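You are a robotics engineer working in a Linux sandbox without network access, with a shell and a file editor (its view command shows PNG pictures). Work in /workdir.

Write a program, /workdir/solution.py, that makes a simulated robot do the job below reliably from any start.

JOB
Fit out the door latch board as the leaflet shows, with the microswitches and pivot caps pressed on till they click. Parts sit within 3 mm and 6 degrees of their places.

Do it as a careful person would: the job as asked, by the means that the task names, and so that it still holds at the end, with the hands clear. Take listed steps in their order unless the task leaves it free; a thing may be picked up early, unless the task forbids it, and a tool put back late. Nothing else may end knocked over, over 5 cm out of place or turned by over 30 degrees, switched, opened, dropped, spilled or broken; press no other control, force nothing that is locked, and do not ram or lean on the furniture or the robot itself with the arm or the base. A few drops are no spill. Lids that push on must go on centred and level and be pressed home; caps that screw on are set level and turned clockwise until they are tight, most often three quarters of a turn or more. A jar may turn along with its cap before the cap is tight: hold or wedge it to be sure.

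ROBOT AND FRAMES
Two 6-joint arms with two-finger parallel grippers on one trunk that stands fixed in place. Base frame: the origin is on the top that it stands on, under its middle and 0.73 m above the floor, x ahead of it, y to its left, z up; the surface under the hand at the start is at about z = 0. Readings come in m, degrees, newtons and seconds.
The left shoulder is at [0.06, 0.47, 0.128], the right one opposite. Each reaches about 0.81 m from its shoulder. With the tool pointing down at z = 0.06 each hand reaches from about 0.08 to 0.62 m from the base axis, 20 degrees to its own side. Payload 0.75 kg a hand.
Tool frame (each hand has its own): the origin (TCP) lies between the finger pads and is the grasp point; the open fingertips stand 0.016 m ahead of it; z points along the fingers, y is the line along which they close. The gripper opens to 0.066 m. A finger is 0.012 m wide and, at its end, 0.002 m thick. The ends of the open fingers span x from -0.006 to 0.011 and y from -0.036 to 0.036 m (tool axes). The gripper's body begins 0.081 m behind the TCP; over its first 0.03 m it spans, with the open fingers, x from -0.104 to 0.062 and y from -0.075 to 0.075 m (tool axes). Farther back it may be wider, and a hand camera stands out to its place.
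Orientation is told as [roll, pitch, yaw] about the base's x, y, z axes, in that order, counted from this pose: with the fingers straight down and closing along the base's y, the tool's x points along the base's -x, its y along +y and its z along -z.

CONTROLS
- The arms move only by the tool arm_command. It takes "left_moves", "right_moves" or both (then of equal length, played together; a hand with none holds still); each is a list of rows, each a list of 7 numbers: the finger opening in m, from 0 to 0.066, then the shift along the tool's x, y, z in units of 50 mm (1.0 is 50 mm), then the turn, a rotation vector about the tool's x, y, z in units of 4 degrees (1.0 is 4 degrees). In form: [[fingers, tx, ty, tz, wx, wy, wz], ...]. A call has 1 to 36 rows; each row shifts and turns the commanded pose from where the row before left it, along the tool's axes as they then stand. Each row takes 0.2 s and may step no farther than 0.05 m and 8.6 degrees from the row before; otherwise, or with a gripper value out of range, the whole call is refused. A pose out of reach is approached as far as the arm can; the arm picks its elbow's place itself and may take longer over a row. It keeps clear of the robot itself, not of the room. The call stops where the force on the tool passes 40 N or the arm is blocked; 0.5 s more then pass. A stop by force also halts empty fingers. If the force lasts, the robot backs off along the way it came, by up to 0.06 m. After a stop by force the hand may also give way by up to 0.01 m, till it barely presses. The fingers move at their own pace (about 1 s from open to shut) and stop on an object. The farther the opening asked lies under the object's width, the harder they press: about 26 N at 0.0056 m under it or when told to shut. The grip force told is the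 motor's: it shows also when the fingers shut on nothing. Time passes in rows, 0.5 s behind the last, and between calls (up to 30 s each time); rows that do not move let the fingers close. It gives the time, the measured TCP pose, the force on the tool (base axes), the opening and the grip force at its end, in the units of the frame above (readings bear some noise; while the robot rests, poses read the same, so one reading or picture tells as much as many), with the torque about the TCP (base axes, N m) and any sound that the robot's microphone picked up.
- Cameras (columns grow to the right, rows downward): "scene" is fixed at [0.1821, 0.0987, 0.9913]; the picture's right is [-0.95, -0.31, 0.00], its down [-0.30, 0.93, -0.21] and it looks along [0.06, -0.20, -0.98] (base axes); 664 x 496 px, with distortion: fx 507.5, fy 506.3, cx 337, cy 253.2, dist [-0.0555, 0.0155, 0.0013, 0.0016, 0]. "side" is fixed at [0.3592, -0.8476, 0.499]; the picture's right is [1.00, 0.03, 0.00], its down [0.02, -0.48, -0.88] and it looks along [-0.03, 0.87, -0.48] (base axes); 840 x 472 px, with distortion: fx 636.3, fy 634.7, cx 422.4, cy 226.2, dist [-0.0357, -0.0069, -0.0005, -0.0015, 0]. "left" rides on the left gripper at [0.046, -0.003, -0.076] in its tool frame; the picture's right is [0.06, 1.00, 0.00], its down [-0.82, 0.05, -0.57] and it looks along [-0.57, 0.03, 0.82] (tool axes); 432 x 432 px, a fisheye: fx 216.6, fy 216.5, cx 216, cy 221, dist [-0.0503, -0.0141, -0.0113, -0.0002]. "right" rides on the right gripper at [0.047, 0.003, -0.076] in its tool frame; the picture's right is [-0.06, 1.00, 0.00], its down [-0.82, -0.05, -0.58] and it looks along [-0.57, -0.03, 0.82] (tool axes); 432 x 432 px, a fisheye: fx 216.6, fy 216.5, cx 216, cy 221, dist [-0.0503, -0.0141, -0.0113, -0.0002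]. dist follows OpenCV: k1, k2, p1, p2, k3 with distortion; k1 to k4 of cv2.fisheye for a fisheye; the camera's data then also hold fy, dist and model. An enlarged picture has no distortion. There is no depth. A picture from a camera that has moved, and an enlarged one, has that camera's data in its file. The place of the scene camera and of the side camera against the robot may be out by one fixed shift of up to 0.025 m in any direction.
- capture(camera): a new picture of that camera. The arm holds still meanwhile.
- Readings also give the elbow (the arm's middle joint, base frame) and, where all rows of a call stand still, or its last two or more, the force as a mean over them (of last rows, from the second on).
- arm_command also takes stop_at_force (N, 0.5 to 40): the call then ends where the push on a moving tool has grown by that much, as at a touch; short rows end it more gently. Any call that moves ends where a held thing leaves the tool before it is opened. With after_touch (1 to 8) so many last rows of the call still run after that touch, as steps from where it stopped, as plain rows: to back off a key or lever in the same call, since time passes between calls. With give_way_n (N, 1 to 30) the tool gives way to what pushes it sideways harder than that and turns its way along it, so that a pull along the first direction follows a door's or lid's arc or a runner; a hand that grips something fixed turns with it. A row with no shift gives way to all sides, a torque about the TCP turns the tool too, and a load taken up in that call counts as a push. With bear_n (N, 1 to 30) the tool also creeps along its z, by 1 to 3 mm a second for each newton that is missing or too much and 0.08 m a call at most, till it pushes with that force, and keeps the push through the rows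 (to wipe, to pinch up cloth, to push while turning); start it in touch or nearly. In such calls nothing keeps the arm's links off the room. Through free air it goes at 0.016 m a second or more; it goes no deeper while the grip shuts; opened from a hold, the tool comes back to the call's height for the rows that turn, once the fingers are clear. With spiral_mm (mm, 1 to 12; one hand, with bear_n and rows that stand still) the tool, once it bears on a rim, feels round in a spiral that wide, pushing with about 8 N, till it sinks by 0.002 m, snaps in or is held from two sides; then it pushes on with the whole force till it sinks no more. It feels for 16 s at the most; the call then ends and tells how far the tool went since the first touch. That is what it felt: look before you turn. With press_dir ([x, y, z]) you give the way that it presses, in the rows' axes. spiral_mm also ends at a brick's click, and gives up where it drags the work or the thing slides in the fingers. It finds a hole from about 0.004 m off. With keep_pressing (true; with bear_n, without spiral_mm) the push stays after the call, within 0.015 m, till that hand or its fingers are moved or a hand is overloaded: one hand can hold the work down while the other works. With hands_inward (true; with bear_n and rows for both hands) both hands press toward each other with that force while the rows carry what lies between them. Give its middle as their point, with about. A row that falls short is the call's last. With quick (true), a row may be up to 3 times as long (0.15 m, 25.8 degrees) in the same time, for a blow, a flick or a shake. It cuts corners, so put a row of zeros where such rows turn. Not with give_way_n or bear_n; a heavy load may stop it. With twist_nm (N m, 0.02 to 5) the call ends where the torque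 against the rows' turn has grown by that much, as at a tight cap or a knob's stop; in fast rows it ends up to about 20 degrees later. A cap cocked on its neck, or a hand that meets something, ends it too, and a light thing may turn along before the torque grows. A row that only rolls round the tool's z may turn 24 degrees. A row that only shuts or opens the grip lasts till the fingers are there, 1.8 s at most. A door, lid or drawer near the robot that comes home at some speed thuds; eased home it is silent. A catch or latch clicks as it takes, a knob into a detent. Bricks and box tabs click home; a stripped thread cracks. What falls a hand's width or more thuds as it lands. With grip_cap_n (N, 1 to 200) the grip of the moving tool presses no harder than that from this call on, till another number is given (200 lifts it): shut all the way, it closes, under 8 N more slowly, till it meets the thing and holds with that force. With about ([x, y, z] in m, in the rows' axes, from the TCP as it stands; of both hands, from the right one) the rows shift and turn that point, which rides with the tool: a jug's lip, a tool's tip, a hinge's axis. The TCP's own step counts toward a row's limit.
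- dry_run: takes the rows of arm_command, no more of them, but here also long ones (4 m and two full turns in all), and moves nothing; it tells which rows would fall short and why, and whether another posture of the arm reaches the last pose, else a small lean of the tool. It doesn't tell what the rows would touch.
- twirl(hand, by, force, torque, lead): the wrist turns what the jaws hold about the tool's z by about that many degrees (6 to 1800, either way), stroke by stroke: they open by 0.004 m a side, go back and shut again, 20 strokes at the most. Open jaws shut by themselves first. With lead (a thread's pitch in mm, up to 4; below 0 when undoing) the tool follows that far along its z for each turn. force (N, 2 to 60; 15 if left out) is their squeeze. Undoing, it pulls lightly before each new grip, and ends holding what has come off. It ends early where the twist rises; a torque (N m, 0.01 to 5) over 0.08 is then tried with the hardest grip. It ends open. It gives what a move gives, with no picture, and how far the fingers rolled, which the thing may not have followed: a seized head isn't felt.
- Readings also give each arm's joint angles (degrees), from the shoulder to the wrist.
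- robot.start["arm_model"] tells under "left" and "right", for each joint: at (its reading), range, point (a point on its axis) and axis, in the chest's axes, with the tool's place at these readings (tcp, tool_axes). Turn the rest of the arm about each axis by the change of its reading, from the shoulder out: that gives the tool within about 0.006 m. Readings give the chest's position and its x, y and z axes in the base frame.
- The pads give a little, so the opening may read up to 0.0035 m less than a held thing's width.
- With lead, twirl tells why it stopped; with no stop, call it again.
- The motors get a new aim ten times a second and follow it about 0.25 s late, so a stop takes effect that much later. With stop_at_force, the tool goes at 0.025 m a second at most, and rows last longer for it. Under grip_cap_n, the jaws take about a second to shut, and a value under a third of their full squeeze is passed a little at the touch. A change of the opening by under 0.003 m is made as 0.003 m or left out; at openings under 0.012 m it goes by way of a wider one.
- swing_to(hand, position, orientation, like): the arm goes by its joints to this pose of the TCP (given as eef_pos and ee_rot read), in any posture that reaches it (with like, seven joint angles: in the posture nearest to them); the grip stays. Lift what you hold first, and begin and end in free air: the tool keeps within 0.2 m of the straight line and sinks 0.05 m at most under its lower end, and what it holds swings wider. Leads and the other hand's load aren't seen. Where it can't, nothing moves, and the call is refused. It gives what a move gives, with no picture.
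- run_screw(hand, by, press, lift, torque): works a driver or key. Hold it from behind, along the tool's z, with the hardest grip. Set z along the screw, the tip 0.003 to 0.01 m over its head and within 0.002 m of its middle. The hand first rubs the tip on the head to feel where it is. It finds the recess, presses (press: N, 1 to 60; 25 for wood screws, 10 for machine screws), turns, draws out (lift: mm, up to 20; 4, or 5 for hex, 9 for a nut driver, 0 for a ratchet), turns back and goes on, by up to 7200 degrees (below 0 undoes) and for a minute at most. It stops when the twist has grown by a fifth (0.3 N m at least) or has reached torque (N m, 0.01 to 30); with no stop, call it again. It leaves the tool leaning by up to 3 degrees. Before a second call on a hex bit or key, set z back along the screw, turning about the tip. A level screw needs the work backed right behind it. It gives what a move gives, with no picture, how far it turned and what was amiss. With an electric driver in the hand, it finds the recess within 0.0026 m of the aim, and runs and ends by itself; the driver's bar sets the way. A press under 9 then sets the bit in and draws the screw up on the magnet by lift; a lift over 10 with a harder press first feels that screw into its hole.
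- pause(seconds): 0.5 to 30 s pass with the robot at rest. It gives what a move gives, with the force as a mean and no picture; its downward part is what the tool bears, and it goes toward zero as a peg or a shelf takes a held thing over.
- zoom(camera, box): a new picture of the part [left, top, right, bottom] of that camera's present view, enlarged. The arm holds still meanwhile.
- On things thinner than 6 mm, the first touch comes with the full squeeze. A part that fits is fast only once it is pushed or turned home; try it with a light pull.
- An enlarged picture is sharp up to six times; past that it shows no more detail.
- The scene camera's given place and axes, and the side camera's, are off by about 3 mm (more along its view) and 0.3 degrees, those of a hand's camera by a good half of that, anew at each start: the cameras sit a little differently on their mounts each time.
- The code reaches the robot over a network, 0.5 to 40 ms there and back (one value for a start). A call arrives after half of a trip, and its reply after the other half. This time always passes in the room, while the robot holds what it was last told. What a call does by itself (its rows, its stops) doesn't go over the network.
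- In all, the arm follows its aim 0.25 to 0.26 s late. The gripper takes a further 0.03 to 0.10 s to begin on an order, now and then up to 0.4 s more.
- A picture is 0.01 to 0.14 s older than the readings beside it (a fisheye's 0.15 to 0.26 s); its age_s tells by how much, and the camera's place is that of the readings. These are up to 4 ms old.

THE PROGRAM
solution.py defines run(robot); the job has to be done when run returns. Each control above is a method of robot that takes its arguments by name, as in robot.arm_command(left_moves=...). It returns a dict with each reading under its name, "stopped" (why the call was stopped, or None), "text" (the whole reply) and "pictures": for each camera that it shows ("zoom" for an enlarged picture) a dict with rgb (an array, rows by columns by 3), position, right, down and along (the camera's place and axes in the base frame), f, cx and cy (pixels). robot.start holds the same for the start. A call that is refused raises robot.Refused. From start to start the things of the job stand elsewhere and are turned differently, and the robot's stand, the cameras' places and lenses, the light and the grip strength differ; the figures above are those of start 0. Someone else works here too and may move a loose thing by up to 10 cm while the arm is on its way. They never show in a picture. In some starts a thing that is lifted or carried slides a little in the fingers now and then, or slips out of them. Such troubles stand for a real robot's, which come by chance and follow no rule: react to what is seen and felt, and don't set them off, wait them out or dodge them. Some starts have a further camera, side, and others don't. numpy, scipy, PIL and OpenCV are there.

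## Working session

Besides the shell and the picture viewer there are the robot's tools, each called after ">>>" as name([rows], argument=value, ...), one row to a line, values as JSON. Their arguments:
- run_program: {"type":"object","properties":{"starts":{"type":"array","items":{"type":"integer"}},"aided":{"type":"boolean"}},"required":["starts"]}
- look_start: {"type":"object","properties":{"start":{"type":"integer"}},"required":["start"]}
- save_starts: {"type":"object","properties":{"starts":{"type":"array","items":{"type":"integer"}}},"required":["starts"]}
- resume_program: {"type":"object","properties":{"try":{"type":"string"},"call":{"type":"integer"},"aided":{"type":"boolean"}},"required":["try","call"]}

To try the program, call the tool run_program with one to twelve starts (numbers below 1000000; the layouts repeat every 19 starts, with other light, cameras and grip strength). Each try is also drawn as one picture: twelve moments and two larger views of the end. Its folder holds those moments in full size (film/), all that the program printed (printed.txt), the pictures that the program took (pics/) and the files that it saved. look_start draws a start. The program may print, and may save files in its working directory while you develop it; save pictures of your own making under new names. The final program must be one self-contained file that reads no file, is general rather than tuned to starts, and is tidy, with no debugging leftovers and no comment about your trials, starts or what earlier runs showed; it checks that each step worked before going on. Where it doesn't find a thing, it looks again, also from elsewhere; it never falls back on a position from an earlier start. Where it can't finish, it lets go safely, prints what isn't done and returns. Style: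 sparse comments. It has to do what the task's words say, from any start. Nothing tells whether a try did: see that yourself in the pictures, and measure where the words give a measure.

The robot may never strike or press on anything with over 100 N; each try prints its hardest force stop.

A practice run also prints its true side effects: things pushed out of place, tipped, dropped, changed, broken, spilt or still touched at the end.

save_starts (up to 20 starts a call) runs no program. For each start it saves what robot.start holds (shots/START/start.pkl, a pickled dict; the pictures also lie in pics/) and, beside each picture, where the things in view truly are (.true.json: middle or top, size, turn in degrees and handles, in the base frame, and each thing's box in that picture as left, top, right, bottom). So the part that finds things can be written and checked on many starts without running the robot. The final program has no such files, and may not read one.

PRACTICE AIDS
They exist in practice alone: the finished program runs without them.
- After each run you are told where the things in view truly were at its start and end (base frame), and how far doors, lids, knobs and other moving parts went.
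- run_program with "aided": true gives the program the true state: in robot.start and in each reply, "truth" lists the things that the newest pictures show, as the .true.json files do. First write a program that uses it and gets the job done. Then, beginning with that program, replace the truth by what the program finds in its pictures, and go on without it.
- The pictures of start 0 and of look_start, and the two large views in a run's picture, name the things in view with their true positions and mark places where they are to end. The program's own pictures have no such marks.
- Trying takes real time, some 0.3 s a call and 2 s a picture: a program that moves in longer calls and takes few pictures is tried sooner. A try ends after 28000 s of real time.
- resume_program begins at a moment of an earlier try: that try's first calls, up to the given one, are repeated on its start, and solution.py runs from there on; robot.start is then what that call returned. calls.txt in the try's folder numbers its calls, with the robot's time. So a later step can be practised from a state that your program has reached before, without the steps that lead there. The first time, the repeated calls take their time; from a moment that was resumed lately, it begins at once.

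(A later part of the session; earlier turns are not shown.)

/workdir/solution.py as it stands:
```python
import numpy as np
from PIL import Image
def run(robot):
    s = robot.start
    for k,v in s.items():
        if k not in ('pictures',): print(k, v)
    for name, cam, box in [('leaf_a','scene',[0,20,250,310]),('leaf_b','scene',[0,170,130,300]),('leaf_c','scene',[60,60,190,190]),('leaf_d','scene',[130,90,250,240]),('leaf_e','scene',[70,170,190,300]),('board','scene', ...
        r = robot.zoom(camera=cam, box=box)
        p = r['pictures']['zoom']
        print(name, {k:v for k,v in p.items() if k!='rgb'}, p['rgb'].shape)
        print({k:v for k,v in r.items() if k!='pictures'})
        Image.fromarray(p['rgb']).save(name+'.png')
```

View /workdir/v/a.png

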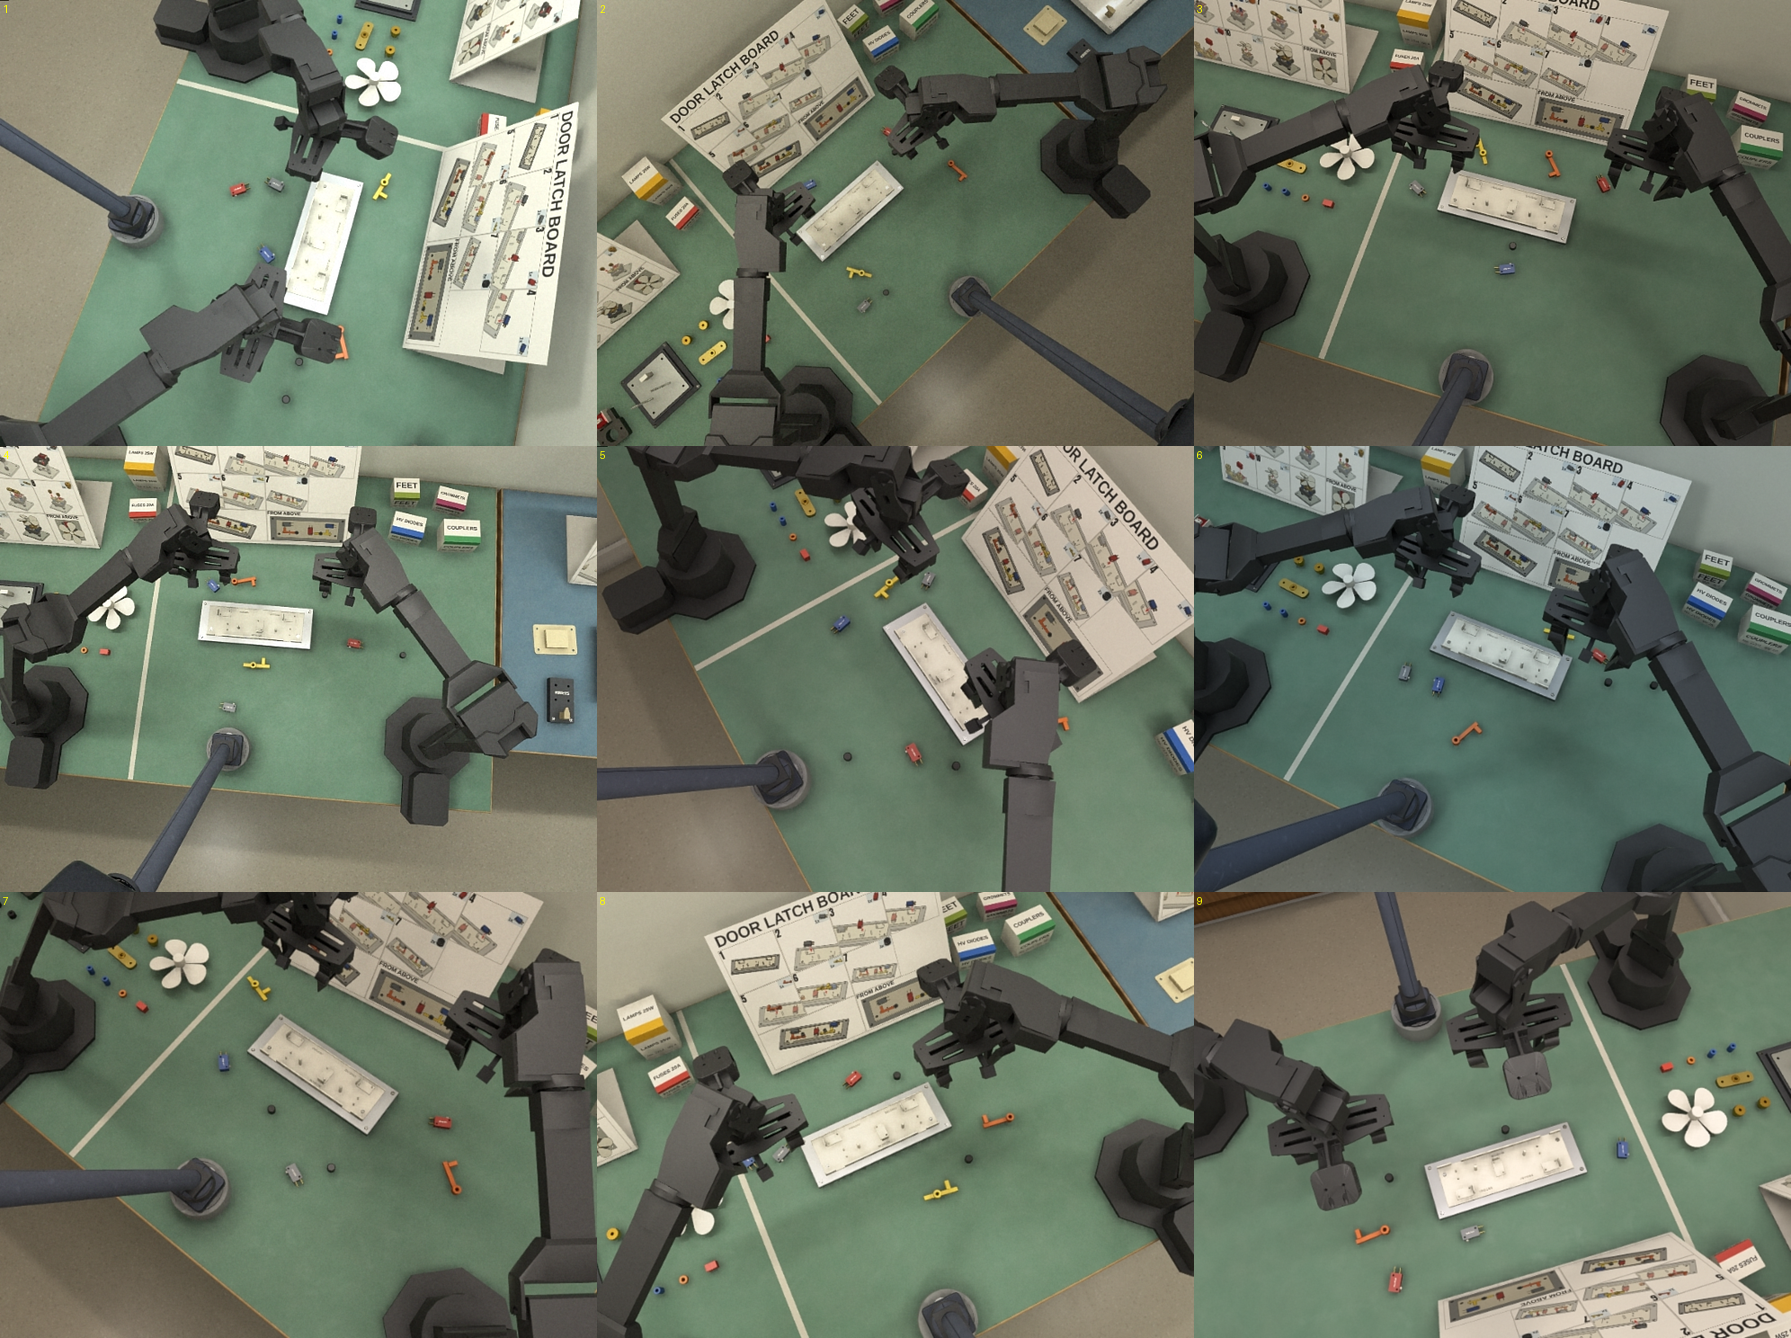

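View /workdir/v/b.png

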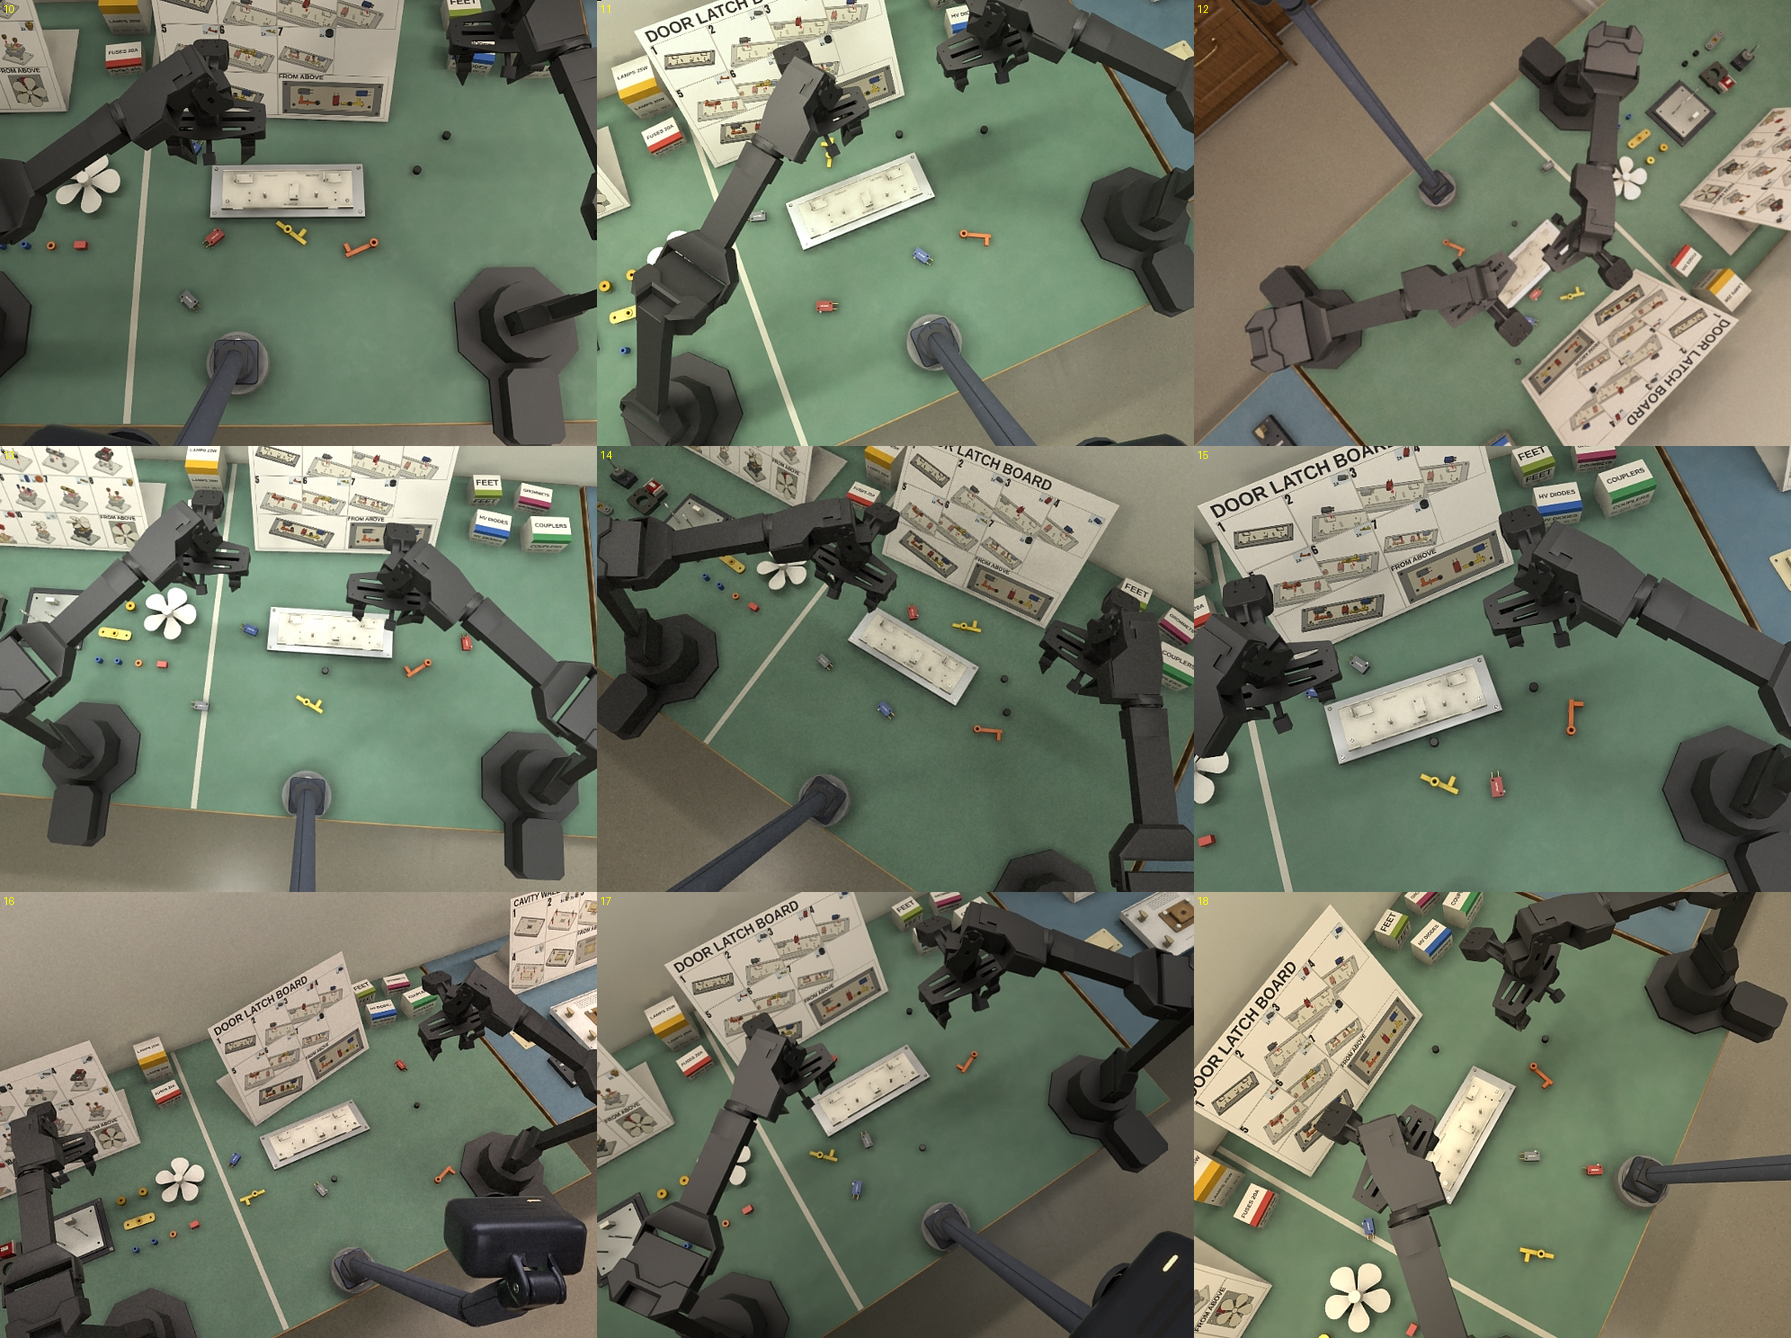

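```bash
cd /workdir; python3 - <<'EOF'
import json,glob
for i in range(19):
    T={}
    for f in glob.glob(f'shots/{i}/pics/*.true.json'):
        d=json.load(open(f))
        for t in d['things']:
            T[(t['name'],tuple(t['centre']))]=t
        if i==0: print(d.keys())
    s=''
    for k,t in sorted(T.items()):
        if any(w in t['name'] for w in ['latch','switch','pivot','leaflet','board']):
            s+=f"{t['name'][:3]}({t['centre'][0]:.3f},{t['centre'][1]:.3f},{t['yaw']:.0f},{t['tilt']}) "
    print(i,s)
    if i==0: print(set(k for t in T.values() for k in t))
EOF
```

```text
dict_keys(['time_s', 'things'])
dict_keys(['time_s', 'things'])
dict_keys(['time_s', 'things'])
dict_keys(['time_s', 'things'])
0 blu(0.442,0.171,56,0) gre(0.295,0.135,68,0) lea(0.649,-0.090,-98,0) ora(0.469,-0.185,72,0) piv(0.193,-0.365,98,0) piv(0.488,-0.047,-14,0) red(0.149,-0.175,32,0) yel(0.178,-0.028,116,0) 
{'box', 'foot_top_z', 'tilt', 'yaw', 'name', 'size', 'centre'}
1 blu(0.262,0.016,145,0) gre(0.236,0.159,168,0) lea(0.653,0.125,-89,0) ora(0.446,-0.112,119,0) piv(0.380,-0.236,130,0) piv(0.384,-0.166,-96,0) red(0.173,0.127,-53,0) yel(0.454,0.213,-106,0) 
2 blu(0.483,0.108,73,0) gre(0.155,0.201,-88,0) lea(0.645,0.023,-89,0) ora(0.250,-0.200,6,0) piv(0.144,0.143,63,0) piv(0.397,-0.118,-66,0) red(0.450,-0.143,-78,0) yel(0.224,0.164,30,0) 
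3 blu(0.224,-0.012,111,0) gre(0.342,0.215,-120,0) lea(0.651,0.022,-89,0) ora(0.477,-0.047,37,0) piv(0.275,-0.015,16,0) piv(0.517,-0.212,159,0) red(0.466,-0.167,-52,0) yel(0.466,0.112,30,0) 
4 blu(0.406,0.091,47,0) gre(0.100,0.017,83,0) lea(0.624,-0.034,-88,0) ora(0.417,0.011,106,0) piv(0.263,-0.399,152,0) piv(0.401,-0.196,-173,0) red(0.280,-0.281,173,0) yel(0.213,-0.042,-89,0) 
5 blu(0.240,0.212,-167,0) gre(0.440,0.201,-147,0) lea(0.646,0.035,-93,0) ora(0.470,-0.178,161,0) piv(0.120,-0.024,2,0) piv(0.276,-0.143,-134,0) red(0.223,-0.086,175,0) yel(0.366,0.229,-168,0) 
6 blu(0.240,0.058,-168,0) gre(0.245,0.131,11,0) lea(0.645,-0.045,-89,0) ora(0.173,-0.041,157,0) piv(0.390,-0.254,31,0) piv(0.422,-0.341,86,0) red(0.436,-0.220,163,0) yel(0.448,-0.123,97,0) 
7 blu(0.218,0.133,44,0) gre(0.119,-0.111,-114,0) lea(0.581,0.008,-84,0) ora(0.288,-0.336,-127,0) piv(0.170,-0.153,70,0) piv(0.193,-0.001,136,0) red(0.360,-0.260,28,0) yel(0.387,0.183,-109,0) 
8 blu(0.414,0.213,-165,0) gre(0.400,0.144,-66,0) lea(0.658,-0.105,-90,0) ora(0.285,-0.257,-98,0) piv(0.237,-0.169,-43,0) piv(0.451,-0.120,70,0) red(0.482,-0.033,19,0) yel(0.207,-0.092,-99,0) 
9 blu(0.386,0.291,158,0) gre(0.451,-0.020,89,0) lea(0.644,0.098,-92,0) ora(0.395,-0.188,95,0) piv(0.285,0.094,46,0) piv(0.309,-0.136,120,0) red(0.486,-0.165,66,0) yel(0.194,0.147,-157,0) 
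10 blu(0.396,0.093,-32,0) gre(0.105,0.087,-135,0) lea(0.556,-0.066,-93,0) ora(0.205,-0.209,-66,0) piv(0.349,-0.320,-84,0) piv(0.421,-0.381,-20,0) red(0.220,0.054,41,0) yel(0.234,-0.090,-129,0) 
11 blu(0.155,-0.048,-150,0) gre(0.360,0.223,72,0) lea(0.586,0.057,-90,0) ora(0.150,-0.157,63,0) piv(0.352,-0.273,-140,0) piv(0.411,-0.107,-111,0) red(0.138,0.156,156,0) yel(0.432,0.044,-26,0) 
12 blu(0.420,-0.063,36,0) gre(0.152,0.263,-98,0) lea(0.610,0.024,-91,0) ora(0.141,-0.077,-157,0) piv(0.206,0.087,99,0) piv(0.470,-0.157,165,0) red(0.380,0.000,3,0) yel(0.444,0.066,59,0) 
13 blu(0.356,0.154,69,0) gre(0.175,0.245,85,0) lea(0.656,-0.047,-88,0) ora(0.294,-0.226,-53,0) piv(0.270,-0.023,-112,0) piv(0.416,-0.226,-113,0) red(0.360,-0.337,-83,0) yel(0.198,0.004,-118,0) 
14 blu(0.219,0.000,-105,0) gre(0.237,0.172,-102,0) lea(0.651,0.019,-85,0) ora(0.294,-0.206,117,0) piv(0.356,-0.219,-15,0) piv(0.418,-0.178,143,0) red(0.448,0.076,-47,0) yel(0.485,-0.046,-71,0) 
15 blu(0.438,0.114,-114,0) gre(0.467,0.036,35,0) lea(0.629,-0.059,-83,0) ora(0.258,-0.278,157,0) piv(0.293,-0.047,-10,0) piv(0.329,-0.232,-93,0) red(0.196,-0.122,-101,0) yel(0.231,-0.039,-133,0) 
16 blu(0.378,0.144,126,0) gre(0.214,-0.026,13,0) lea(0.627,0.560,-90,0) ora(0.109,-0.326,110,0) piv(0.222,-0.068,166,0) piv(0.319,-0.374,-142,0) red(0.451,-0.404,100,0) yel(0.262,0.136,89,0) 
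17 blu(0.170,0.118,140,0) gre(0.258,0.037,-10,0) lea(0.656,0.000,-87,0) ora(0.296,-0.268,-66,0) piv(0.173,-0.058,-1,0) piv(0.488,-0.226,-16,0) red(0.470,0.016,30,0) yel(0.279,0.137,-137,0) 
18 blu(0.425,0.324,132,0) gre(0.217,0.050,29,0) lea(0.673,0.080,-92,0) ora(0.275,-0.115,-16,0) piv(0.304,-0.200,-54,0) piv(0.502,-0.067,52,0) red(0.094,0.017,-60,0) yel(0.117,0.218,16,0) 
```

>>> look_start(start=10)

```text
t: 0.0
left_eef_pos: [0.2872, 0.0136, 0.2187]
left_ee_rot: [1.2, 0.7, -0.5]
left_ft_force: [-0.7, 0.8, -0.1]
left_ft_torque: [0.03, 0.01, 0.0]
left_finger_gap: 0.0659
left_finger_force: 0.1
left_joint angles: [63.5, 36.8, 0.0, 36.6, 0.1, 108.0, 63.0]
left_elbow: [0.161, 0.267, 0.3332]
right_eef_pos: [0.3927, -0.3796, 0.2591]
right_ee_rot: [-0.3, 1.1, 0.0]
right_ft_force: [-0.6, 0.3, -0.2]
right_ft_torque: [-0.01, 0.0, 0.02]
right_finger_gap: 0.0659
right_finger_force: 0.1
right_joint angles: [15.2, -1.8, 0.0, 86.3, 0.0, 96.7, 15.1]
right_elbow: [0.108, -0.457, 0.4301]
chest position: [0.0, 0.0001, 0.1278]
chest axes: [[1.0, 0.0, 0.0], [0.0, 1.0, 0.0], [0.0, 0.0, 1.0]]
pictures: runs/003_start10/pics/000_scene.png, runs/003_start10/pics/000_right.png, runs/003_start10/pics/000_left.png, runs/003_start10/pics/000_side.png
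```

View /workdir/runs/003_start10/pics/000_scene.png

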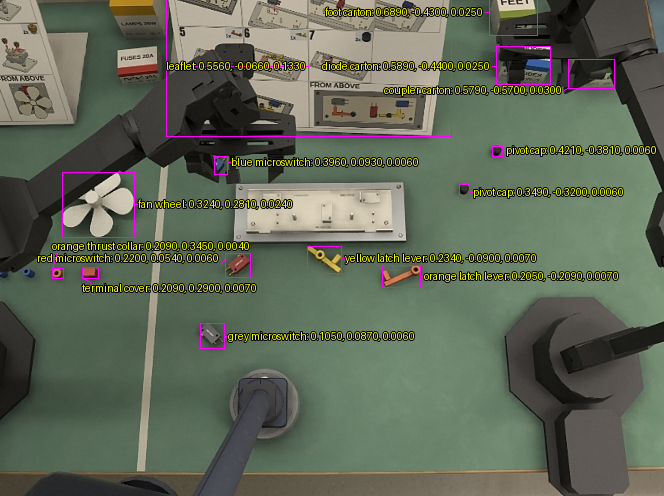

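View /workdir/runs/003_start10/pics/000_left.png

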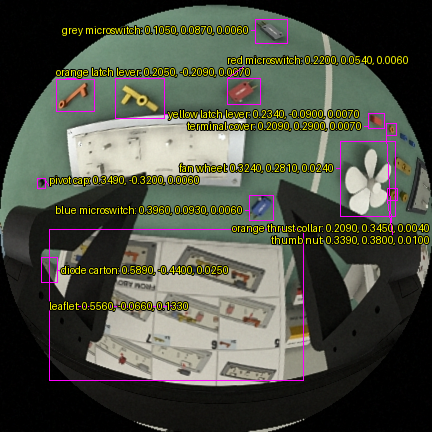

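```bash
cd /workdir; cat > dev/base0.py <<'EOF'
import numpy as np, pickle, time, os, sys
from PIL import Image
from scipy.spatial.transform import Rotation as Rot
R0=np.diag([-1.,1,-1])
def rpy2R(r): return Rot.from_euler('xyz',r,degrees=True).as_matrix()@R0
def R2rpy(R): return Rot.from_matrix(R@R0).as_euler('xyz',degrees=True)
class Arm:
    def __init__(s,robot,side):
        s.robot=robot;s.side=side;s.take(robot.start);s.cp=s.p.copy();s.cR=s.R.copy();s.g=0.066
    def take(s,r):
        s.r=r;s.p=np.array(r[s.side+'_eef_pos']);s.R=rpy2R(r[s.side+'_ee_rot']);s.f=np.array(r[s.side+'_ft_force'])
    def rows(s,p,R,g=None,step=0.04,ang=8,n=None):
        g=s.g if g is None else g
        d=np.array(p)-s.cp; w=Rot.from_matrix(s.cR.T@R).as_rotvec()
        n=n or max(1,int(np.ceil(max(np.linalg.norm(d)/step,np.degrees(np.linalg.norm(w))/ang))))
        out=[];Rc=s.cR
        for i in range(n):
            out.append([float(g)]+list(map(float,Rc.T@d/n/0.05))+list(map(float,np.degrees(w)/n/4)))
            Rc=Rc@Rot.from_rotvec(w/n).as_matrix()
        s.cp=np.array(p,float);s.cR=R;s.g=g
        return out
    def send(s,rows,**k):
        r=s.robot.arm_command(**{s.side+'_moves':rows},**k);s.take(r);return r
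    def move(s,p,R=None,g=None,step=0.04,n=None,**k):
        return s.send(s.rows(p,s.cR if R is None else R,g,step,n=n),**k)
    def show(s,tag=''):
        print(tag,'t',s.r['t'],'cmd',np.round(s.cp*1000,1),'err',np.round((s.p-s.cp)*1000,1),'rot',np.round(np.degrees(Rot.from_matrix(s.R@s.cR.T).as_rotvec()),1),'F',s.f,'q',s.r[s.side+'_joint angles'],s.r['stopped'])
EOF
cat dev/base0.py > solution.py; cat >> solution.py <<'EOF'
def run(robot):
    print(os.getcwd(), os.path.exists('/workdir/dev'), sys.version)
    import cv2, scipy; print(cv2.__version__, scipy.__version__, np.__version__, os.cpu_count())
    L=Arm(robot,'left');R=Arm(robot,'right')
    L.show('start')
    t=time.time()
    r=L.move(L.cp);L.show('zero');print(r['text'],list(r['pictures']),time.time()-t)
    for i in range(3): L.move(L.cp);L.show('zero')
    L.move([0.25,0.40,0.25],rpy2R([0,0,0]));L.show('away')
    R.move([0.25,-0.40,0.25],rpy2R([0,0,0]));R.show('away')
    r=robot.capture(camera='scene'); print(r['text'], list(r))
    P={}
    def z(name,cam,box):
        t=time.time()
        r=robot.zoom(camera=cam,box=box);p=r['pictures']['zoom'];P[name]=p;print(name,r['text'],p['rgb'].shape,p['f'],time.time()-t)
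        Image.fromarray(p['rgb']).save(name+'.png')
    z('leaf_top','scene',[205,90,375,200])
    z('leaf_1','scene',[0,40,140,145])
    z('leaf_2','scene',[110,10,250,115])
    z('leaf_3','scene',[200,0,340,105])
    z('leaf_5','scene',[40,100,180,205])
    z('leaf_6','scene',[130,70,270,175])
    z('board','scene',[140,230,350,360])
    R.move([0.36,-0.14,0.15],rpy2R([0,0,0]));R.show('over')
    R.move([0.36,-0.14,0.07],rpy2R([0,0,0]));R.show('over')
    r=robot.capture(camera='right');Image.fromarray(r['pictures']['right']['rgb']).save('hand.png')
    z('hand_z2','right',[108,80,324,296])
    z('hand_z4','right',[162,130,270,238])
    for ax in range(3):
        for sg in (1,-1,):
            for i in range(8):
                d=np.zeros(3);d[ax]=sg*0.001
                R.move(R.cp+d);R.show('step')
    for i in range(3):
        r=robot.pause(seconds=1);R.take(r);R.show('pause')
    pickle.dump(P,open('P.pkl','wb'))
EOF
```

```text
(no output)
```

>>> run_program(starts=[15])

```text
start 15: the program ran to its end; ended at 51 s after 70 calls; force stops 0; side effects: none; picture: runs/004_start15/film.png
truly, at the start (base frame, m): orange latch lever middle [0.258, -0.278, 0.007], turned 157.0 degrees; yellow latch lever middle [0.231, -0.039, 0.007], turned -133.0 degrees; grey microswitch middle [0.467, 0.036, 0.006], turned 35.0 degrees; red microswitch middle [0.196, -0.122, 0.006], turned -101.0 degrees; blue microswitch middle [0.438, 0.114, 0.006], turned -114.0 degrees; pivot cap middle [0.293, -0.047, 0.006], turned -10.0 degrees; pivot cap middle [0.329, -0.232, 0.006], turned -93.0 degrees; fan wheel middle [0.374, 0.331, 0.024], turned -90.0 degrees; terminal cover middle [0.259, 0.34, 0.007], turned -90.0 degrees; leaflet middle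 [0.629, -0.059, 0.133], turned -83.0 degrees; diode carton middle [0.639, -0.39, 0.025], turned -99.0 degrees; orange thrust collar middle [0.259, 0.395, 0.004], turned -90.0 degrees; thumb nut middle [0.389, 0.43, 0.01], turned -90.0 degrees; fuse carton middle [0.639, 0.29, 0.018], turned -84.0 degrees; blue spacer middle [0.259, 0.44, 0.01], turned -90.0 degrees; gold bearing strap middle [0.324, 0.46, 0.006], turned -95.0 degrees
truly, at the end (base frame, m): orange latch lever middle [0.258, -0.278, 0.007], turned 157.0 degrees; yellow latch lever middle [0.231, -0.039, 0.007], turned -133.0 degrees; grey microswitch middle [0.467, 0.036, 0.006], turned 35.0 degrees; red microswitch middle [0.196, -0.122, 0.006], turned -101.0 degrees; blue microswitch middle [0.438, 0.114, 0.006], turned -114.0 degrees; pivot cap middle [0.293, -0.047, 0.006], turned -10.0 degrees; pivot cap middle [0.329, -0.232, 0.006], turned -93.0 degrees; blue spacer middle [0.259, 0.44, 0.01], turned -90.0 degrees; orange thrust collar middle [0.259, 0.395, 0.004], turned -90.0 degrees; terminal cover middle [0.259, 0.34, 0.007], turned -90.0 degrees; blue spacer middle [0.259, 0.485, 0.01], turned -90.0 degrees; gold bearing strap middle [0.324, 0.46, 0.006], turned -95.0 degrees; fan wheel middle [0.374, 0.331, 0.024], turned -90.0 degrees; leaflet middle [0.629, -0.059, 0.133], turned -83.0 degrees; thumb nut middle [0.389, 0.43, 0.01], turned -90.0 degrees; thumb nut middle [0.389, 0.485, 0.01], turned -90.0 degrees
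 89.2, -0.1, 68.4, 48.2] None
step t 36.8 cmd [ 360. -140.   73.] err [-0.5  1.8 -6.2] rot [-0.7  0.5 -0.1] F [ 4.9  3.9 -1.6] q [48.0, 23.1, 0.0, 89.2, -0.1, 68.6, 48.1] None
step t 37.5 cmd [ 360. -140.   74.] err [-0.5  1.7 -7.1] rot [-0.7  0.5 -0.1] F [ 3.3  4.3 -1.1] q [47.9, 23.1, 0.0, 89.2, -0.1, 68.6, 48.1] None
step t 38.2 cmd [ 360. -140.   75.] err [-0.8  1.3 -7.7] rot [-0.8  0.6 -0.1] F [ 3.4  3.8 -1.4] q [47.9, 23.1, 0.0, 89.2, -0.1, 68.8, 48.0] None
step t 38.9 cmd [ 360. -140.   76.] err [-1.   1.1 -7.3] rot [-0.8  0.6 -0.1] F [ 2.9  3.9 -0.8] q [47.9, 22.9, 0.0, 89.2, -0.1, 68.9, 48.0] None
step t 39.6 cmd [ 360. -140.   77.] err [-1.3  0.7 -8.2] rot [-0.9  0.7 -0.1] F [ 1.5  3.3 -2.2] q [47.9, 22.9, 0.0, 89.2, -0.1, 69.1, 48.0] None
step t 40.3 cmd [ 360. -140.   78.] err [-1.6  0.2 -8.9] rot [-1.   0.8 -0.1] F [ 1.8  2.2 -1.9] q [47.9, 22.8, 0.0, 89.2, -0.1, 69.2, 48.0] None
step t 41.1 cmd [ 360. -140.   77.] err [-1.5  0.2 -7.8] rot [-1.   0.8 -0.1] F [ 1.3  1.6 -2.7] q [47.9, 22.8, 0.0, 89.2, -0.1, 69.2, 48.0] None
step t 41.8 cmd [ 360. -140.   76.] err [-1.4  0.2 -6.6] rot [-0.9  0.7 -0.1] F [ 1.6  2.8 -0.8] q [47.9, 22.8, 0.0, 89.2, -0.1, 69.2, 48.0] None
step t 42.5 cmd [ 360. -140.   75.] err [-0.6  1.3 -5.5] rot [-0.7  0.5 -0.1] F [ 2.6  5.2 -0.5] q [47.9, 22.8, 0.0, 89.2, -0.1, 68.8, 48.0] None
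step t 43.2 cmd [ 360. -140.   74.] err [-0.2  1.5 -4.5] rot [-0.6  0.4 -0.1] F [ 3.3  4.5 -0.5] q [47.9, 22.8, 0.0, 89.2, -0.1, 68.7, 48.0] None
step t 43.9 cmd [ 360. -140.   73.] err [-0.3  1.4 -3.5] rot [-0.6  0.4 -0.1] F [3.8 4.  0.6] q [47.9, 22.8, 0.0, 89.2, -0.1, 68.7, 48.0] None
step t 44.6 cmd [ 360. -140.   72.] err [ 0.1  1.6 -2.6] rot [-0.5  0.3 -0.1] F [4.1 4.9 0.9] q [47.9, 22.8, 0.0, 89.3, -0.1, 68.5, 48.0] None
step t 45.4 cmd [ 360. -140.   71.] err [ 0.2  1.6 -2. ] rot [-0.4  0.2 -0.1] F [ 3.9  4.  -0.8] q [47.9, 22.8, 0.0, 89.3, -0.1, 68.4, 48.0] None
step t 46.1 cmd [ 360. -140.   70.] err [-0.6  0.8 -2.6] rot [-0.5  0.3 -0.1] F [4.  3.9 0.3] q [47.9, 22.8, 0.0, 89.7, -0.1, 68.2, 48.0] None
pause t 47.6 cmd [ 360. -140.   70.] err [-0.7  0.6 -2.6] rot [-0.5  0.3 -0.1] F [3.1 3.7 0.3] q [47.9, 22.7, 0.0, 89.7, -0.1, 68.2, 48.0] None
pause t 49.1 cmd [ 360. -140.   70.] err [-0.8  0.5 -2.7] rot [-0.5  0.3 -0.1] F [3.  4.3 0.6] q [47.9, 22.7, 0.0, 89.8, -0.1, 68.1, 48.0] None
pause t 50.6 cmd [ 360. -140.   70.] err [-0.8  0.3 -2.7] rot [-0.5  0.3 -0.1] F [ 3.1  4.1 -0.3] q [47.9, 22.7, 0.0, 89.8, -0.1, 68.1, 48.0] None
```

```bash
cd /workdir; cut -c1-200 runs/004_start15/printed.txt | head -90; ls runs/004_start15 runs/004_start15/pics
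```

```text
/workdir/runs/004_start15 True 3.13.15 (main, Aug  5 2026, 12:25:43) [GCC 15.3.0]
4.12.0 1.16.1 2.3.5 2
start t 0.0 cmd [340.7  92.5 249.6] err [0. 0. 0.] rot [0. 0. 0.] F [-0.1 -1.3  0.7] q [53.3, 26.1, 0.0, 48.8, 0.1, 106.4, 53.0] None
zero t 0.8 cmd [340.7  92.5 249.6] err [-0.5 -0.4  0. ] rot [-0.1  0.2 -0.1] F [-0.2  1.  -0.9] q [53.3, 26.1, 0.0, 48.8, 0.3, 106.4, 53.0] None
t: 0.8
left_eef_pos: [0.3402, 0.0921, 0.2496]
left_ee_rot: [0.9, 1.0, -0.4]
left_ft_force: [-0.2, 1.0, -0.9]
left_mean force: [-0.09, 0.27, -0.14]
left_ft_torque: [-0.02, -0.09, 0.04]
left_finger_gap: 0.066
left_finger_force: 0.2
left_joint angles: [53.3, 26.1, 0.0, 48.8, 0.3, 106.4, 53.0]
left_elbow: [0.171, 0.321, 0.3708]
right_eef_pos: [0.3426, -0.2383, 0.2218]
right_ee_rot: [-0.6, 1.0, 0.3]
right_ft_force: [-1.8, -1.5, -1.5]
right_mean force: [-1.58, -0.66, -0.9]
right_ft_torque: [-0.02, -0.06, -0.01]
right_finger_gap: 0.066
right_finger_force: 0.1
right_joint angles: [39.3, 1.9, 0.0, 88.9, 0.1, 90.3, 39.0]
right_elbow: [0.114, -0.4261, 0.426]
left joints allow a turn about the tool's z of: [220.0, -120.0]
chest position: [-0.0001, -0.0001, 0.1282]
chest axes: [[1.0, 0.0, 0.0], [0.0, 1.0, 0.0], [0.0, 0.0, 1.0]] [] 0.3572540283203125
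zero t 1.5 cmd [340.7  92.5 249.6] err [-0.5 -0.4  0. ] rot [-0.1  0.2 -0.1] F [-0.8  0.8 -0.2] q [53.3, 26.1, 0.0, 48.8, 0.3, 106.4, 53.0] None
zero t 2.2 cmd [340.7  92.5 249.6] err [-0.5 -0.4  0. ] rot [-0.1  0.2 -0.1] F [-0.6  1.2 -0.1] q [53.3, 26.1, 0.0, 48.8, 0.3, 106.4, 53.0] None
zero t 2.9 cmd [340.7  92.5 249.6] err [-0.5 -0.4  0. ] rot [-0.1  0.2 -0.1] F [-1.6  0.8 -0.2] q [53.3, 26.1, 0.0, 48.8, 0.3, 106.4, 53.0] None
away t 5.3 cmd [250. 400. 250.] err [ 0.  -1.2  0.1] rot [-0.6 -0.2 -0. ] F [ 2.7 -1.9  2.8] q [20.1, -29.6, 0.0, 113.6, 0.5, 95.7, 20.1] None
away t 6.8 cmd [ 250. -400.  250.] err [3.1 0.8 0.2] rot [ 0.4 -0.2 -0.2] F [2.2 1.8 3.1] q [19.9, -29.1, 0.0, 113.2, 0.3, 95.6, 20.0] None
taken ['stopped', 'text', 'taken', 'pictures']
leaf_top 3.88 times; it has an f, cx and cy of its own (498, 664, 3) 2472.8 0.3996734619140625
leaf_1 4.53 times; it has an f, cx and cy of its own (498, 664, 3) 2888.2 0.47475647926330566
leaf_2 4.57 times; it has an f, cx and cy of its own (498, 664, 3) 2912.7 0.45913171768188477
leaf_3 4.61 times; it has an f, cx and cy of its own (498, 664, 3) 2935.3 0.46251964569091797
leaf_5 4.59 times; it has an f, cx and cy of its own (498, 664, 3) 2926.9 0.48067331314086914
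leaf_6 4.63 times; it has an f, cx and cy of its own (498, 664, 3) 2953.7 0.48194360733032227
board 3.14 times; it has an f, cx and cy of its own (498, 664, 3) 1999.7 0.49837374687194824
over t 10.4 cmd [ 360. -140.  150.] err [-0.2 -1.6  0.2] rot [-0.3  0.3  0.1] F [-4.2 -5.4 -2.7] q [47.6, 18.1, 0.0, 80.6, 0.0, 81.8, 47.5] None
over t 11.3 cmd [ 360. -140.   70.] err [2.6 1.2 6.3] rot [ 0.3 -0.3  0. ] F [1.6 0.6 2.3] q [47.6, 21.9, 0.0, 89.2, 0.0, 68.5, 47.5] None
hand_z2 1.40 times; it has an f, cx and cy of its own (432, 432, 3) 303.8 0.37589216232299805
hand_z4 3.62 times; it has an f, cx and cy of its own (432, 432, 3) 784.2 0.35129380226135254
step t 12.4 cmd [ 361. -140.   70.] err [1.2 0.8 3.3] rot [ 0.1 -0.1  0. ] F [-2.2 -1.5  0.9] q [47.6, 22.2, 0.0, 89.4, 0.0, 68.3, 47.5] None
step t 13.1 cmd [ 362. -140.   70.] err [0.2 0.8 3.2] rot [ 0.1 -0.1  0. ] F [-1.2 -1.1  1.5] q [47.6, 22.2, 0.0, 89.4, 0.0, 68.3, 47.5] None
step t 13.8 cmd [ 363. -140.   70.] err [-0.9  0.6  1.6] rot [0. 0. 0.] F [-3.2 -2.5  0.1] q [47.6, 22.4, 0.0, 89.4, 0.0, 68.3, 47.5] None
step t 14.6 cmd [ 364. -140.   70.] err [-2.2  0.1  0.5] rot [-0.3  0.2  0. ] F [-4.9 -4.3 -0.3] q [47.6, 22.6, 0.0, 89.4, 0.0, 68.4, 47.5] None
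step t 15.3 cmd [ 365. -140.   70.] err [-2.9  0.4  0.2] rot [-0.3  0.2  0. ] F [-5.3 -4.6 -0.9] q [47.6, 22.7, 0.0, 89.2, 0.0, 68.5, 47.5] None
step t 16.0 cmd [ 366. -140.   70.] err [-2.6  0.6  0.9] rot [-0.3  0.2 -0.1] F [-4.6 -4.8 -0.5] q [47.5, 22.8, 0.0, 88.9, 0.0, 68.6, 47.5] None
step t 16.7 cmd [ 367. -140.   70.] err [-2.5  0.6  0.4] rot [-0.3  0.2 -0.1] F [-4.1 -4.5 -1.6] q [47.4, 23.0, 0.0, 88.7, 0.0, 68.7, 47.4] None
step t 17.4 cmd [ 368. -140.   70.] err [-3.3  0.7  0.4] rot [-0.3  0.2 -0.1] F [-4.6 -5.2  1. ] q [47.4, 23.0, 0.0, 88.7, 0.0, 68.7, 47.4] None
step t 18.1 cmd [ 367. -140.   70.] err [-2.2  0.7  0.5] rot [-0.3  0.2 -0.1] F [-3.  -3.2 -0.1] q [47.4, 23.0, 0.0, 88.6, 0.0, 68.7, 47.4] None
step t 18.9 cmd [ 366. -140.   70.] err [-1.1  0.8  0.5] rot [-0.3  0.2 -0.1] F [-2.3 -1.7 -0.1] q [47.4, 23.0, 0.0, 88.6, 0.0, 68.7, 47.4] None
step t 19.6 cmd [ 365. -140.   70.] err [0.1 0.9 0.3] rot [-0.2  0.1 -0.1] F [-0.7  0.2  1.7] q [47.4, 23.0, 0.0, 88.6, 0.0, 68.6, 47.4] None
step t 20.3 cmd [ 364. -140.   70.] err [1.3 1.1 0.2] rot [-0.2  0.1 -0.1] F [1.9 3.2 0.7] q [47.4, 23.0, 0.0, 88.6, 0.0, 68.5, 47.4] None
step t 21.0 cmd [ 363. -140.   70.] err [2.2 1.1 0.1] rot [-0.2  0.1 -0.1] F [3.7 2.  1.4] q [47.4, 23.0, 0.0, 88.6, 0.0, 68.5, 47.4] None
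step t 21.7 cmd [ 362. -140.   70.] err [ 2.1  0.3 -1.3] rot [-0.3  0.2 -0.1] F [4.  3.1 0. ] q [47.4, 23.0, 0.0, 89.0, 0.0, 68.4, 47.4] None
step t 22.4 cmd [ 361. -140.   70.] err [ 2.9 -0.2 -2.3] rot [-0.4  0.3 -0.1] F [ 3.4  3.4 -0.4] q [47.4, 23.0, 0.0, 89.2, 0.0, 68.3, 47.4] None
step t 23.2 cmd [ 360. -140.   70.] err [ 2.4  0.2 -2.6] rot [-0.4  0.3 -0.1] F [3.8 4.5 0.4] q [47.5, 23.0, 0.0, 89.2, 0.0, 68.3, 47.5] None
step t 23.9 cmd [ 360. -139.   70.] err [ 2.3 -0.9 -2.6] rot [-0.4  0.3 -0.1] F [ 1.9  1.1 -1.2] q [47.5, 23.0, 0.0, 89.2, 0.0, 68.3, 47.6] None
step t 24.6 cmd [ 360. -138.   70.] err [ 1.9 -1.  -2.5] rot [-0.4  0.3 -0.1] F [ 0.3 -0.9 -0.6] q [47.6, 23.0, 0.0, 89.3, 0.0, 68.3, 47.7] None
step t 25.3 cmd [ 360. -137.   70.] err [ 1.9 -2.  -2.5] rot [-0.4  0.3 -0.1] F [ 1.  -0.7 -0.3] q [47.6, 23.0, 0.0, 89.2, 0.0, 68.3, 47.7] None
step t 26.0 cmd [ 360. -136.   70.] err [ 0.7 -2.6 -2.3] rot [-0.5  0.4 -0.1] F [-2.3 -2.  -0.8] q [47.8, 23.0, 0.0, 89.2, 0.0, 68.4, 47.9] None
step t 26.7 cmd [ 360. -135.   70.] err [ 0.5 -3.5 -2.2] rot [-0.5  0.4 -0.1] F [-2.3 -3.7 -1.3] q [47.8, 23.0, 0.0, 89.2, 0.0, 68.4, 47.9] None
step t 27.4 cmd [ 360. -134.   70.] err [ 0.  -3.9 -2. ] rot [-0.5  0.4 -0.1] F [-2.5 -3.8 -1.5] q [47.9, 23.0, 0.0, 89.2, 0.0, 68.5, 48.0] None
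step t 28.2 cmd [ 360. -133.   70.] err [ 0.7 -3.3 -0.4] rot [-0.4  0.2 -0.1] F [-4.6 -4.4 -0.8] q [48.0, 23.0, 0.0, 88.8, 0.0, 68.6, 48.1] None
step t 28.9 cmd [ 360. -132.   70.] err [ 0.5 -3.2  0.3] rot [-0.3  0.2 -0.1] F [-4.1 -6.3 -0.9] q [48.1, 23.1, 0.0, 88.6, 0.0, 68.8, 48.2] None
step t 29.6 cmd [ 360. -133.   70.] err [ 0.9 -1.5  0.1] rot [-0.3  0.2 -0.1] F [-2.7 -4.   0.2] q [48.1, 23.2, 0.0, 88.4, 0.0, 68.8, 48.2] None
step t 30.3 cmd [ 360. -134.   70.] err [ 1.1 -0.2  0.1] rot [-0.3  0.1 -0.1] F [0.4 0.  0.5] q [48.1, 23.2, 0.0, 88.4, -0.1, 68.7, 48.2] None
step t 31.0 cmd [ 360. -135.   70.] err [1.2 0.8 0.1] rot [-0.3  0.1 -0.1] F [0.8 0.9 1. ] q [48.1, 23.2, 0.0, 88.4, -0.1, 68.7, 48.2] None
step t 31.8 cmd [ 360. -136.   70.] err [1.4 2.  0.1] rot [-0.2  0.1 -0.1] F [2.2 2.8 1.4] q [48.1, 23.2, 0.0, 88.4, -0.1, 68.6, 48.2] None
step t 32.5 cmd [ 360. -137.   70.] err [ 1.3  2.9 -0.3] rot [-0.2  0.1 -0.1] F [3.3 2.1 0.8] q [48.1, 23.2, 0.0, 88.5, -0.1, 68.5, 48.2] None
step t 33.2 cmd [ 360. -138.   70.] err [ 0.4  2.6 -2. ] rot [-0.4  0.2 -0.1] F [3.5 3.6 0.5] q [48.1, 23.2, 0.0, 88.8, -0.1, 68.4, 48.2] None
step t 33.9 cmd [ 360. -139.   70.] err [-0.5  2.6 -3.1] rot [-0.5  0.3 -0.1] F [3.5 4.9 0.6] q [48.1, 23.2, 0.0, 89.0, -0.1, 68.4, 48.2] None
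step t 34.6 cmd [ 360. -140.   70.] err [-0.4  3.4 -3.3] rot [-0.5  0.3 -0.1] F [4.1 5.1 0.1] q [48.1, 23.2, 0.0, 89.1, -0.1, 68.3, 48.2] None
step t 35.3 cmd [ 360. -140.   71.] err [-0.5  3.3 -4.4] rot [-0.5  0.3 -0.1] F [3.5 4.6 0.6] q [48.1, 23.2, 0.0, 89.1, -0.1, 68.3, 48.2] None
step t 36.0 cmd [ 360. -140.   72.] err [-0.5  2.9 -5.1] rot [-0.6  0.4 -0.1] F [ 2.2  3.9 -0.9] q [48.1, 23.2, 0.0, 89.2, -0.1, 68.4, 48.2] None
step t 36.8 cmd [ 360. -140.   73.] err [-0.5  1.8 -6.2] rot [-0.7  0.5 -0.1] F [ 4.9  3.9 -1.6] q [48.0, 23.1, 0.0, 89.2, -0.1, 68.6, 48.1] None
step t 37.5 cmd [ 360. -140.   74.] err [-0.5  1.7 -7.1] rot [-0.7  0.5 -0.1] F [ 3.3  4.3 -1.1] q [47.9, 23.1, 0.0, 89.2, -0.1, 68.6, 48.1] None
step t 38.2 cmd [ 360. -140.   75.] err [-0.8  1.3 -7.7] rot [-0.8  0.6 -0.1] F [ 3.4  3.8 -1.4] q [47.9, 23.1, 0.0, 89.2, -0.1, 68.8, 48.0] None
step t 38.9 cmd [ 360. -140.   76.] err [-1.   1.1 -7.3] rot [-0.8  0.6 -0.1] F [ 2.9  3.9 -0.8] q [47.9, 22.9, 0.0, 89.2, -0.1, 68.9, 48.0] None
step t 39.6 cmd [ 360. -140.   77.] err [-1.3  0.7 -8.2] rot [-0.9  0.7 -0.1] F [ 1.5  3.3 -2.2] q [47.9, 22.9, 0.0, 89.2, -0.1, 69.1, 48.0] None
step t 40.3 cmd [ 360. -140.   78.] err [-1.6  0.2 -8.9] rot [-1.   0.8 -0.1] F [ 1.8  2.2 -1.9] q [47.9, 22.8, 0.0, 89.2, -0.1, 69.2, 48.0] None
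step t 41.1 cmd [ 360. -140.   77.] err [-1.5  0.2 -7.8] rot [-1.   0.8 -0.1] F [ 1.3  1.6 -2.7] q [47.9, 22.8, 0.0, 89.2, -0.1, 69.2, 48.0] None
step t 41.8 cmd [ 360. -140.   76.] err [-1.4  0.2 -6.6] rot [-0.9  0.7 -0.1] F [ 1.6  2.8 -0.8] q [47.9, 22.8, 0.0, 89.2, -0.1, 69.2, 48.0] None
step t 42.5 cmd [ 360. -140.   75.] err [-0.6  1.3 -5.5] rot [-0.7  0.5 -0.1] F [ 2.6  5.2 -0.5] q [47.9, 22.8, 0.0, 89.2, -0.1, 68.8, 48.0] None
step t 43.2 cmd [ 360. -140.   74.] err [-0.2  1.5 -4.5] rot [-0.6  0.4 -0.1] F [ 3.3  4.5 -0.5] q [47.9, 22.8, 0.0, 89.2, -0.1, 68.7, 48.0] None
step t 43.9 cmd [ 360. -140.   73.] err [-0.3  1.4 -3.5] rot [-0.6  0.4 -0.1] F [3.8 4.  0.6] q [47.9, 22.8, 0.0, 89.2, -0.1, 68.7, 48.0] None
step t 44.6 cmd [ 360. -140.   72.] err [ 0.1  1.6 -2.6] rot [-0.5  0.3 -0.1] F [4.1 4.9 0.9] q [47.9, 22.8, 0.0, 89.3, -0.1, 68.5, 48.0] None
step t 45.4 cmd [ 360. -140.   71.] err [ 0.2  1.6 -2. ] rot [-0.4  0.2 -0.1] F [ 3.9  4.  -0.8] q [47.9, 22.8, 0.0, 89.3, -0.1, 68.4, 48.0] None
runs/004_start15:
P.pkl
board.png
calls.txt
film
film.png
hand.png
hand_z2.png
hand_z4.png
leaf_1.png
leaf_2.png
leaf_3.png
leaf_5.png
leaf_6.png
leaf_top.png
pics
printed.txt
solution.py

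runs/004_start15/pics:
000_left.json
000_left.png
000_right.json
000_right.png
000_scene.json
000_scene.png
000_side.json
000_side.png
008_scene.json
008_scene.png
009_zoom.json
009_zoom.png
010_zoom.json
010_zoom.png
011_zoom.json
011_zoom.png
012_zoom.json
012_zoom.png
013_zoom.json
013_zoom.png
014_zoom.json
014_zoom.png
015_zoom.json
015_zoom.png
018_right.json
018_right.png
019_zoom.json
019_zoom.png
020_zoom.json
020_zoom.png
```

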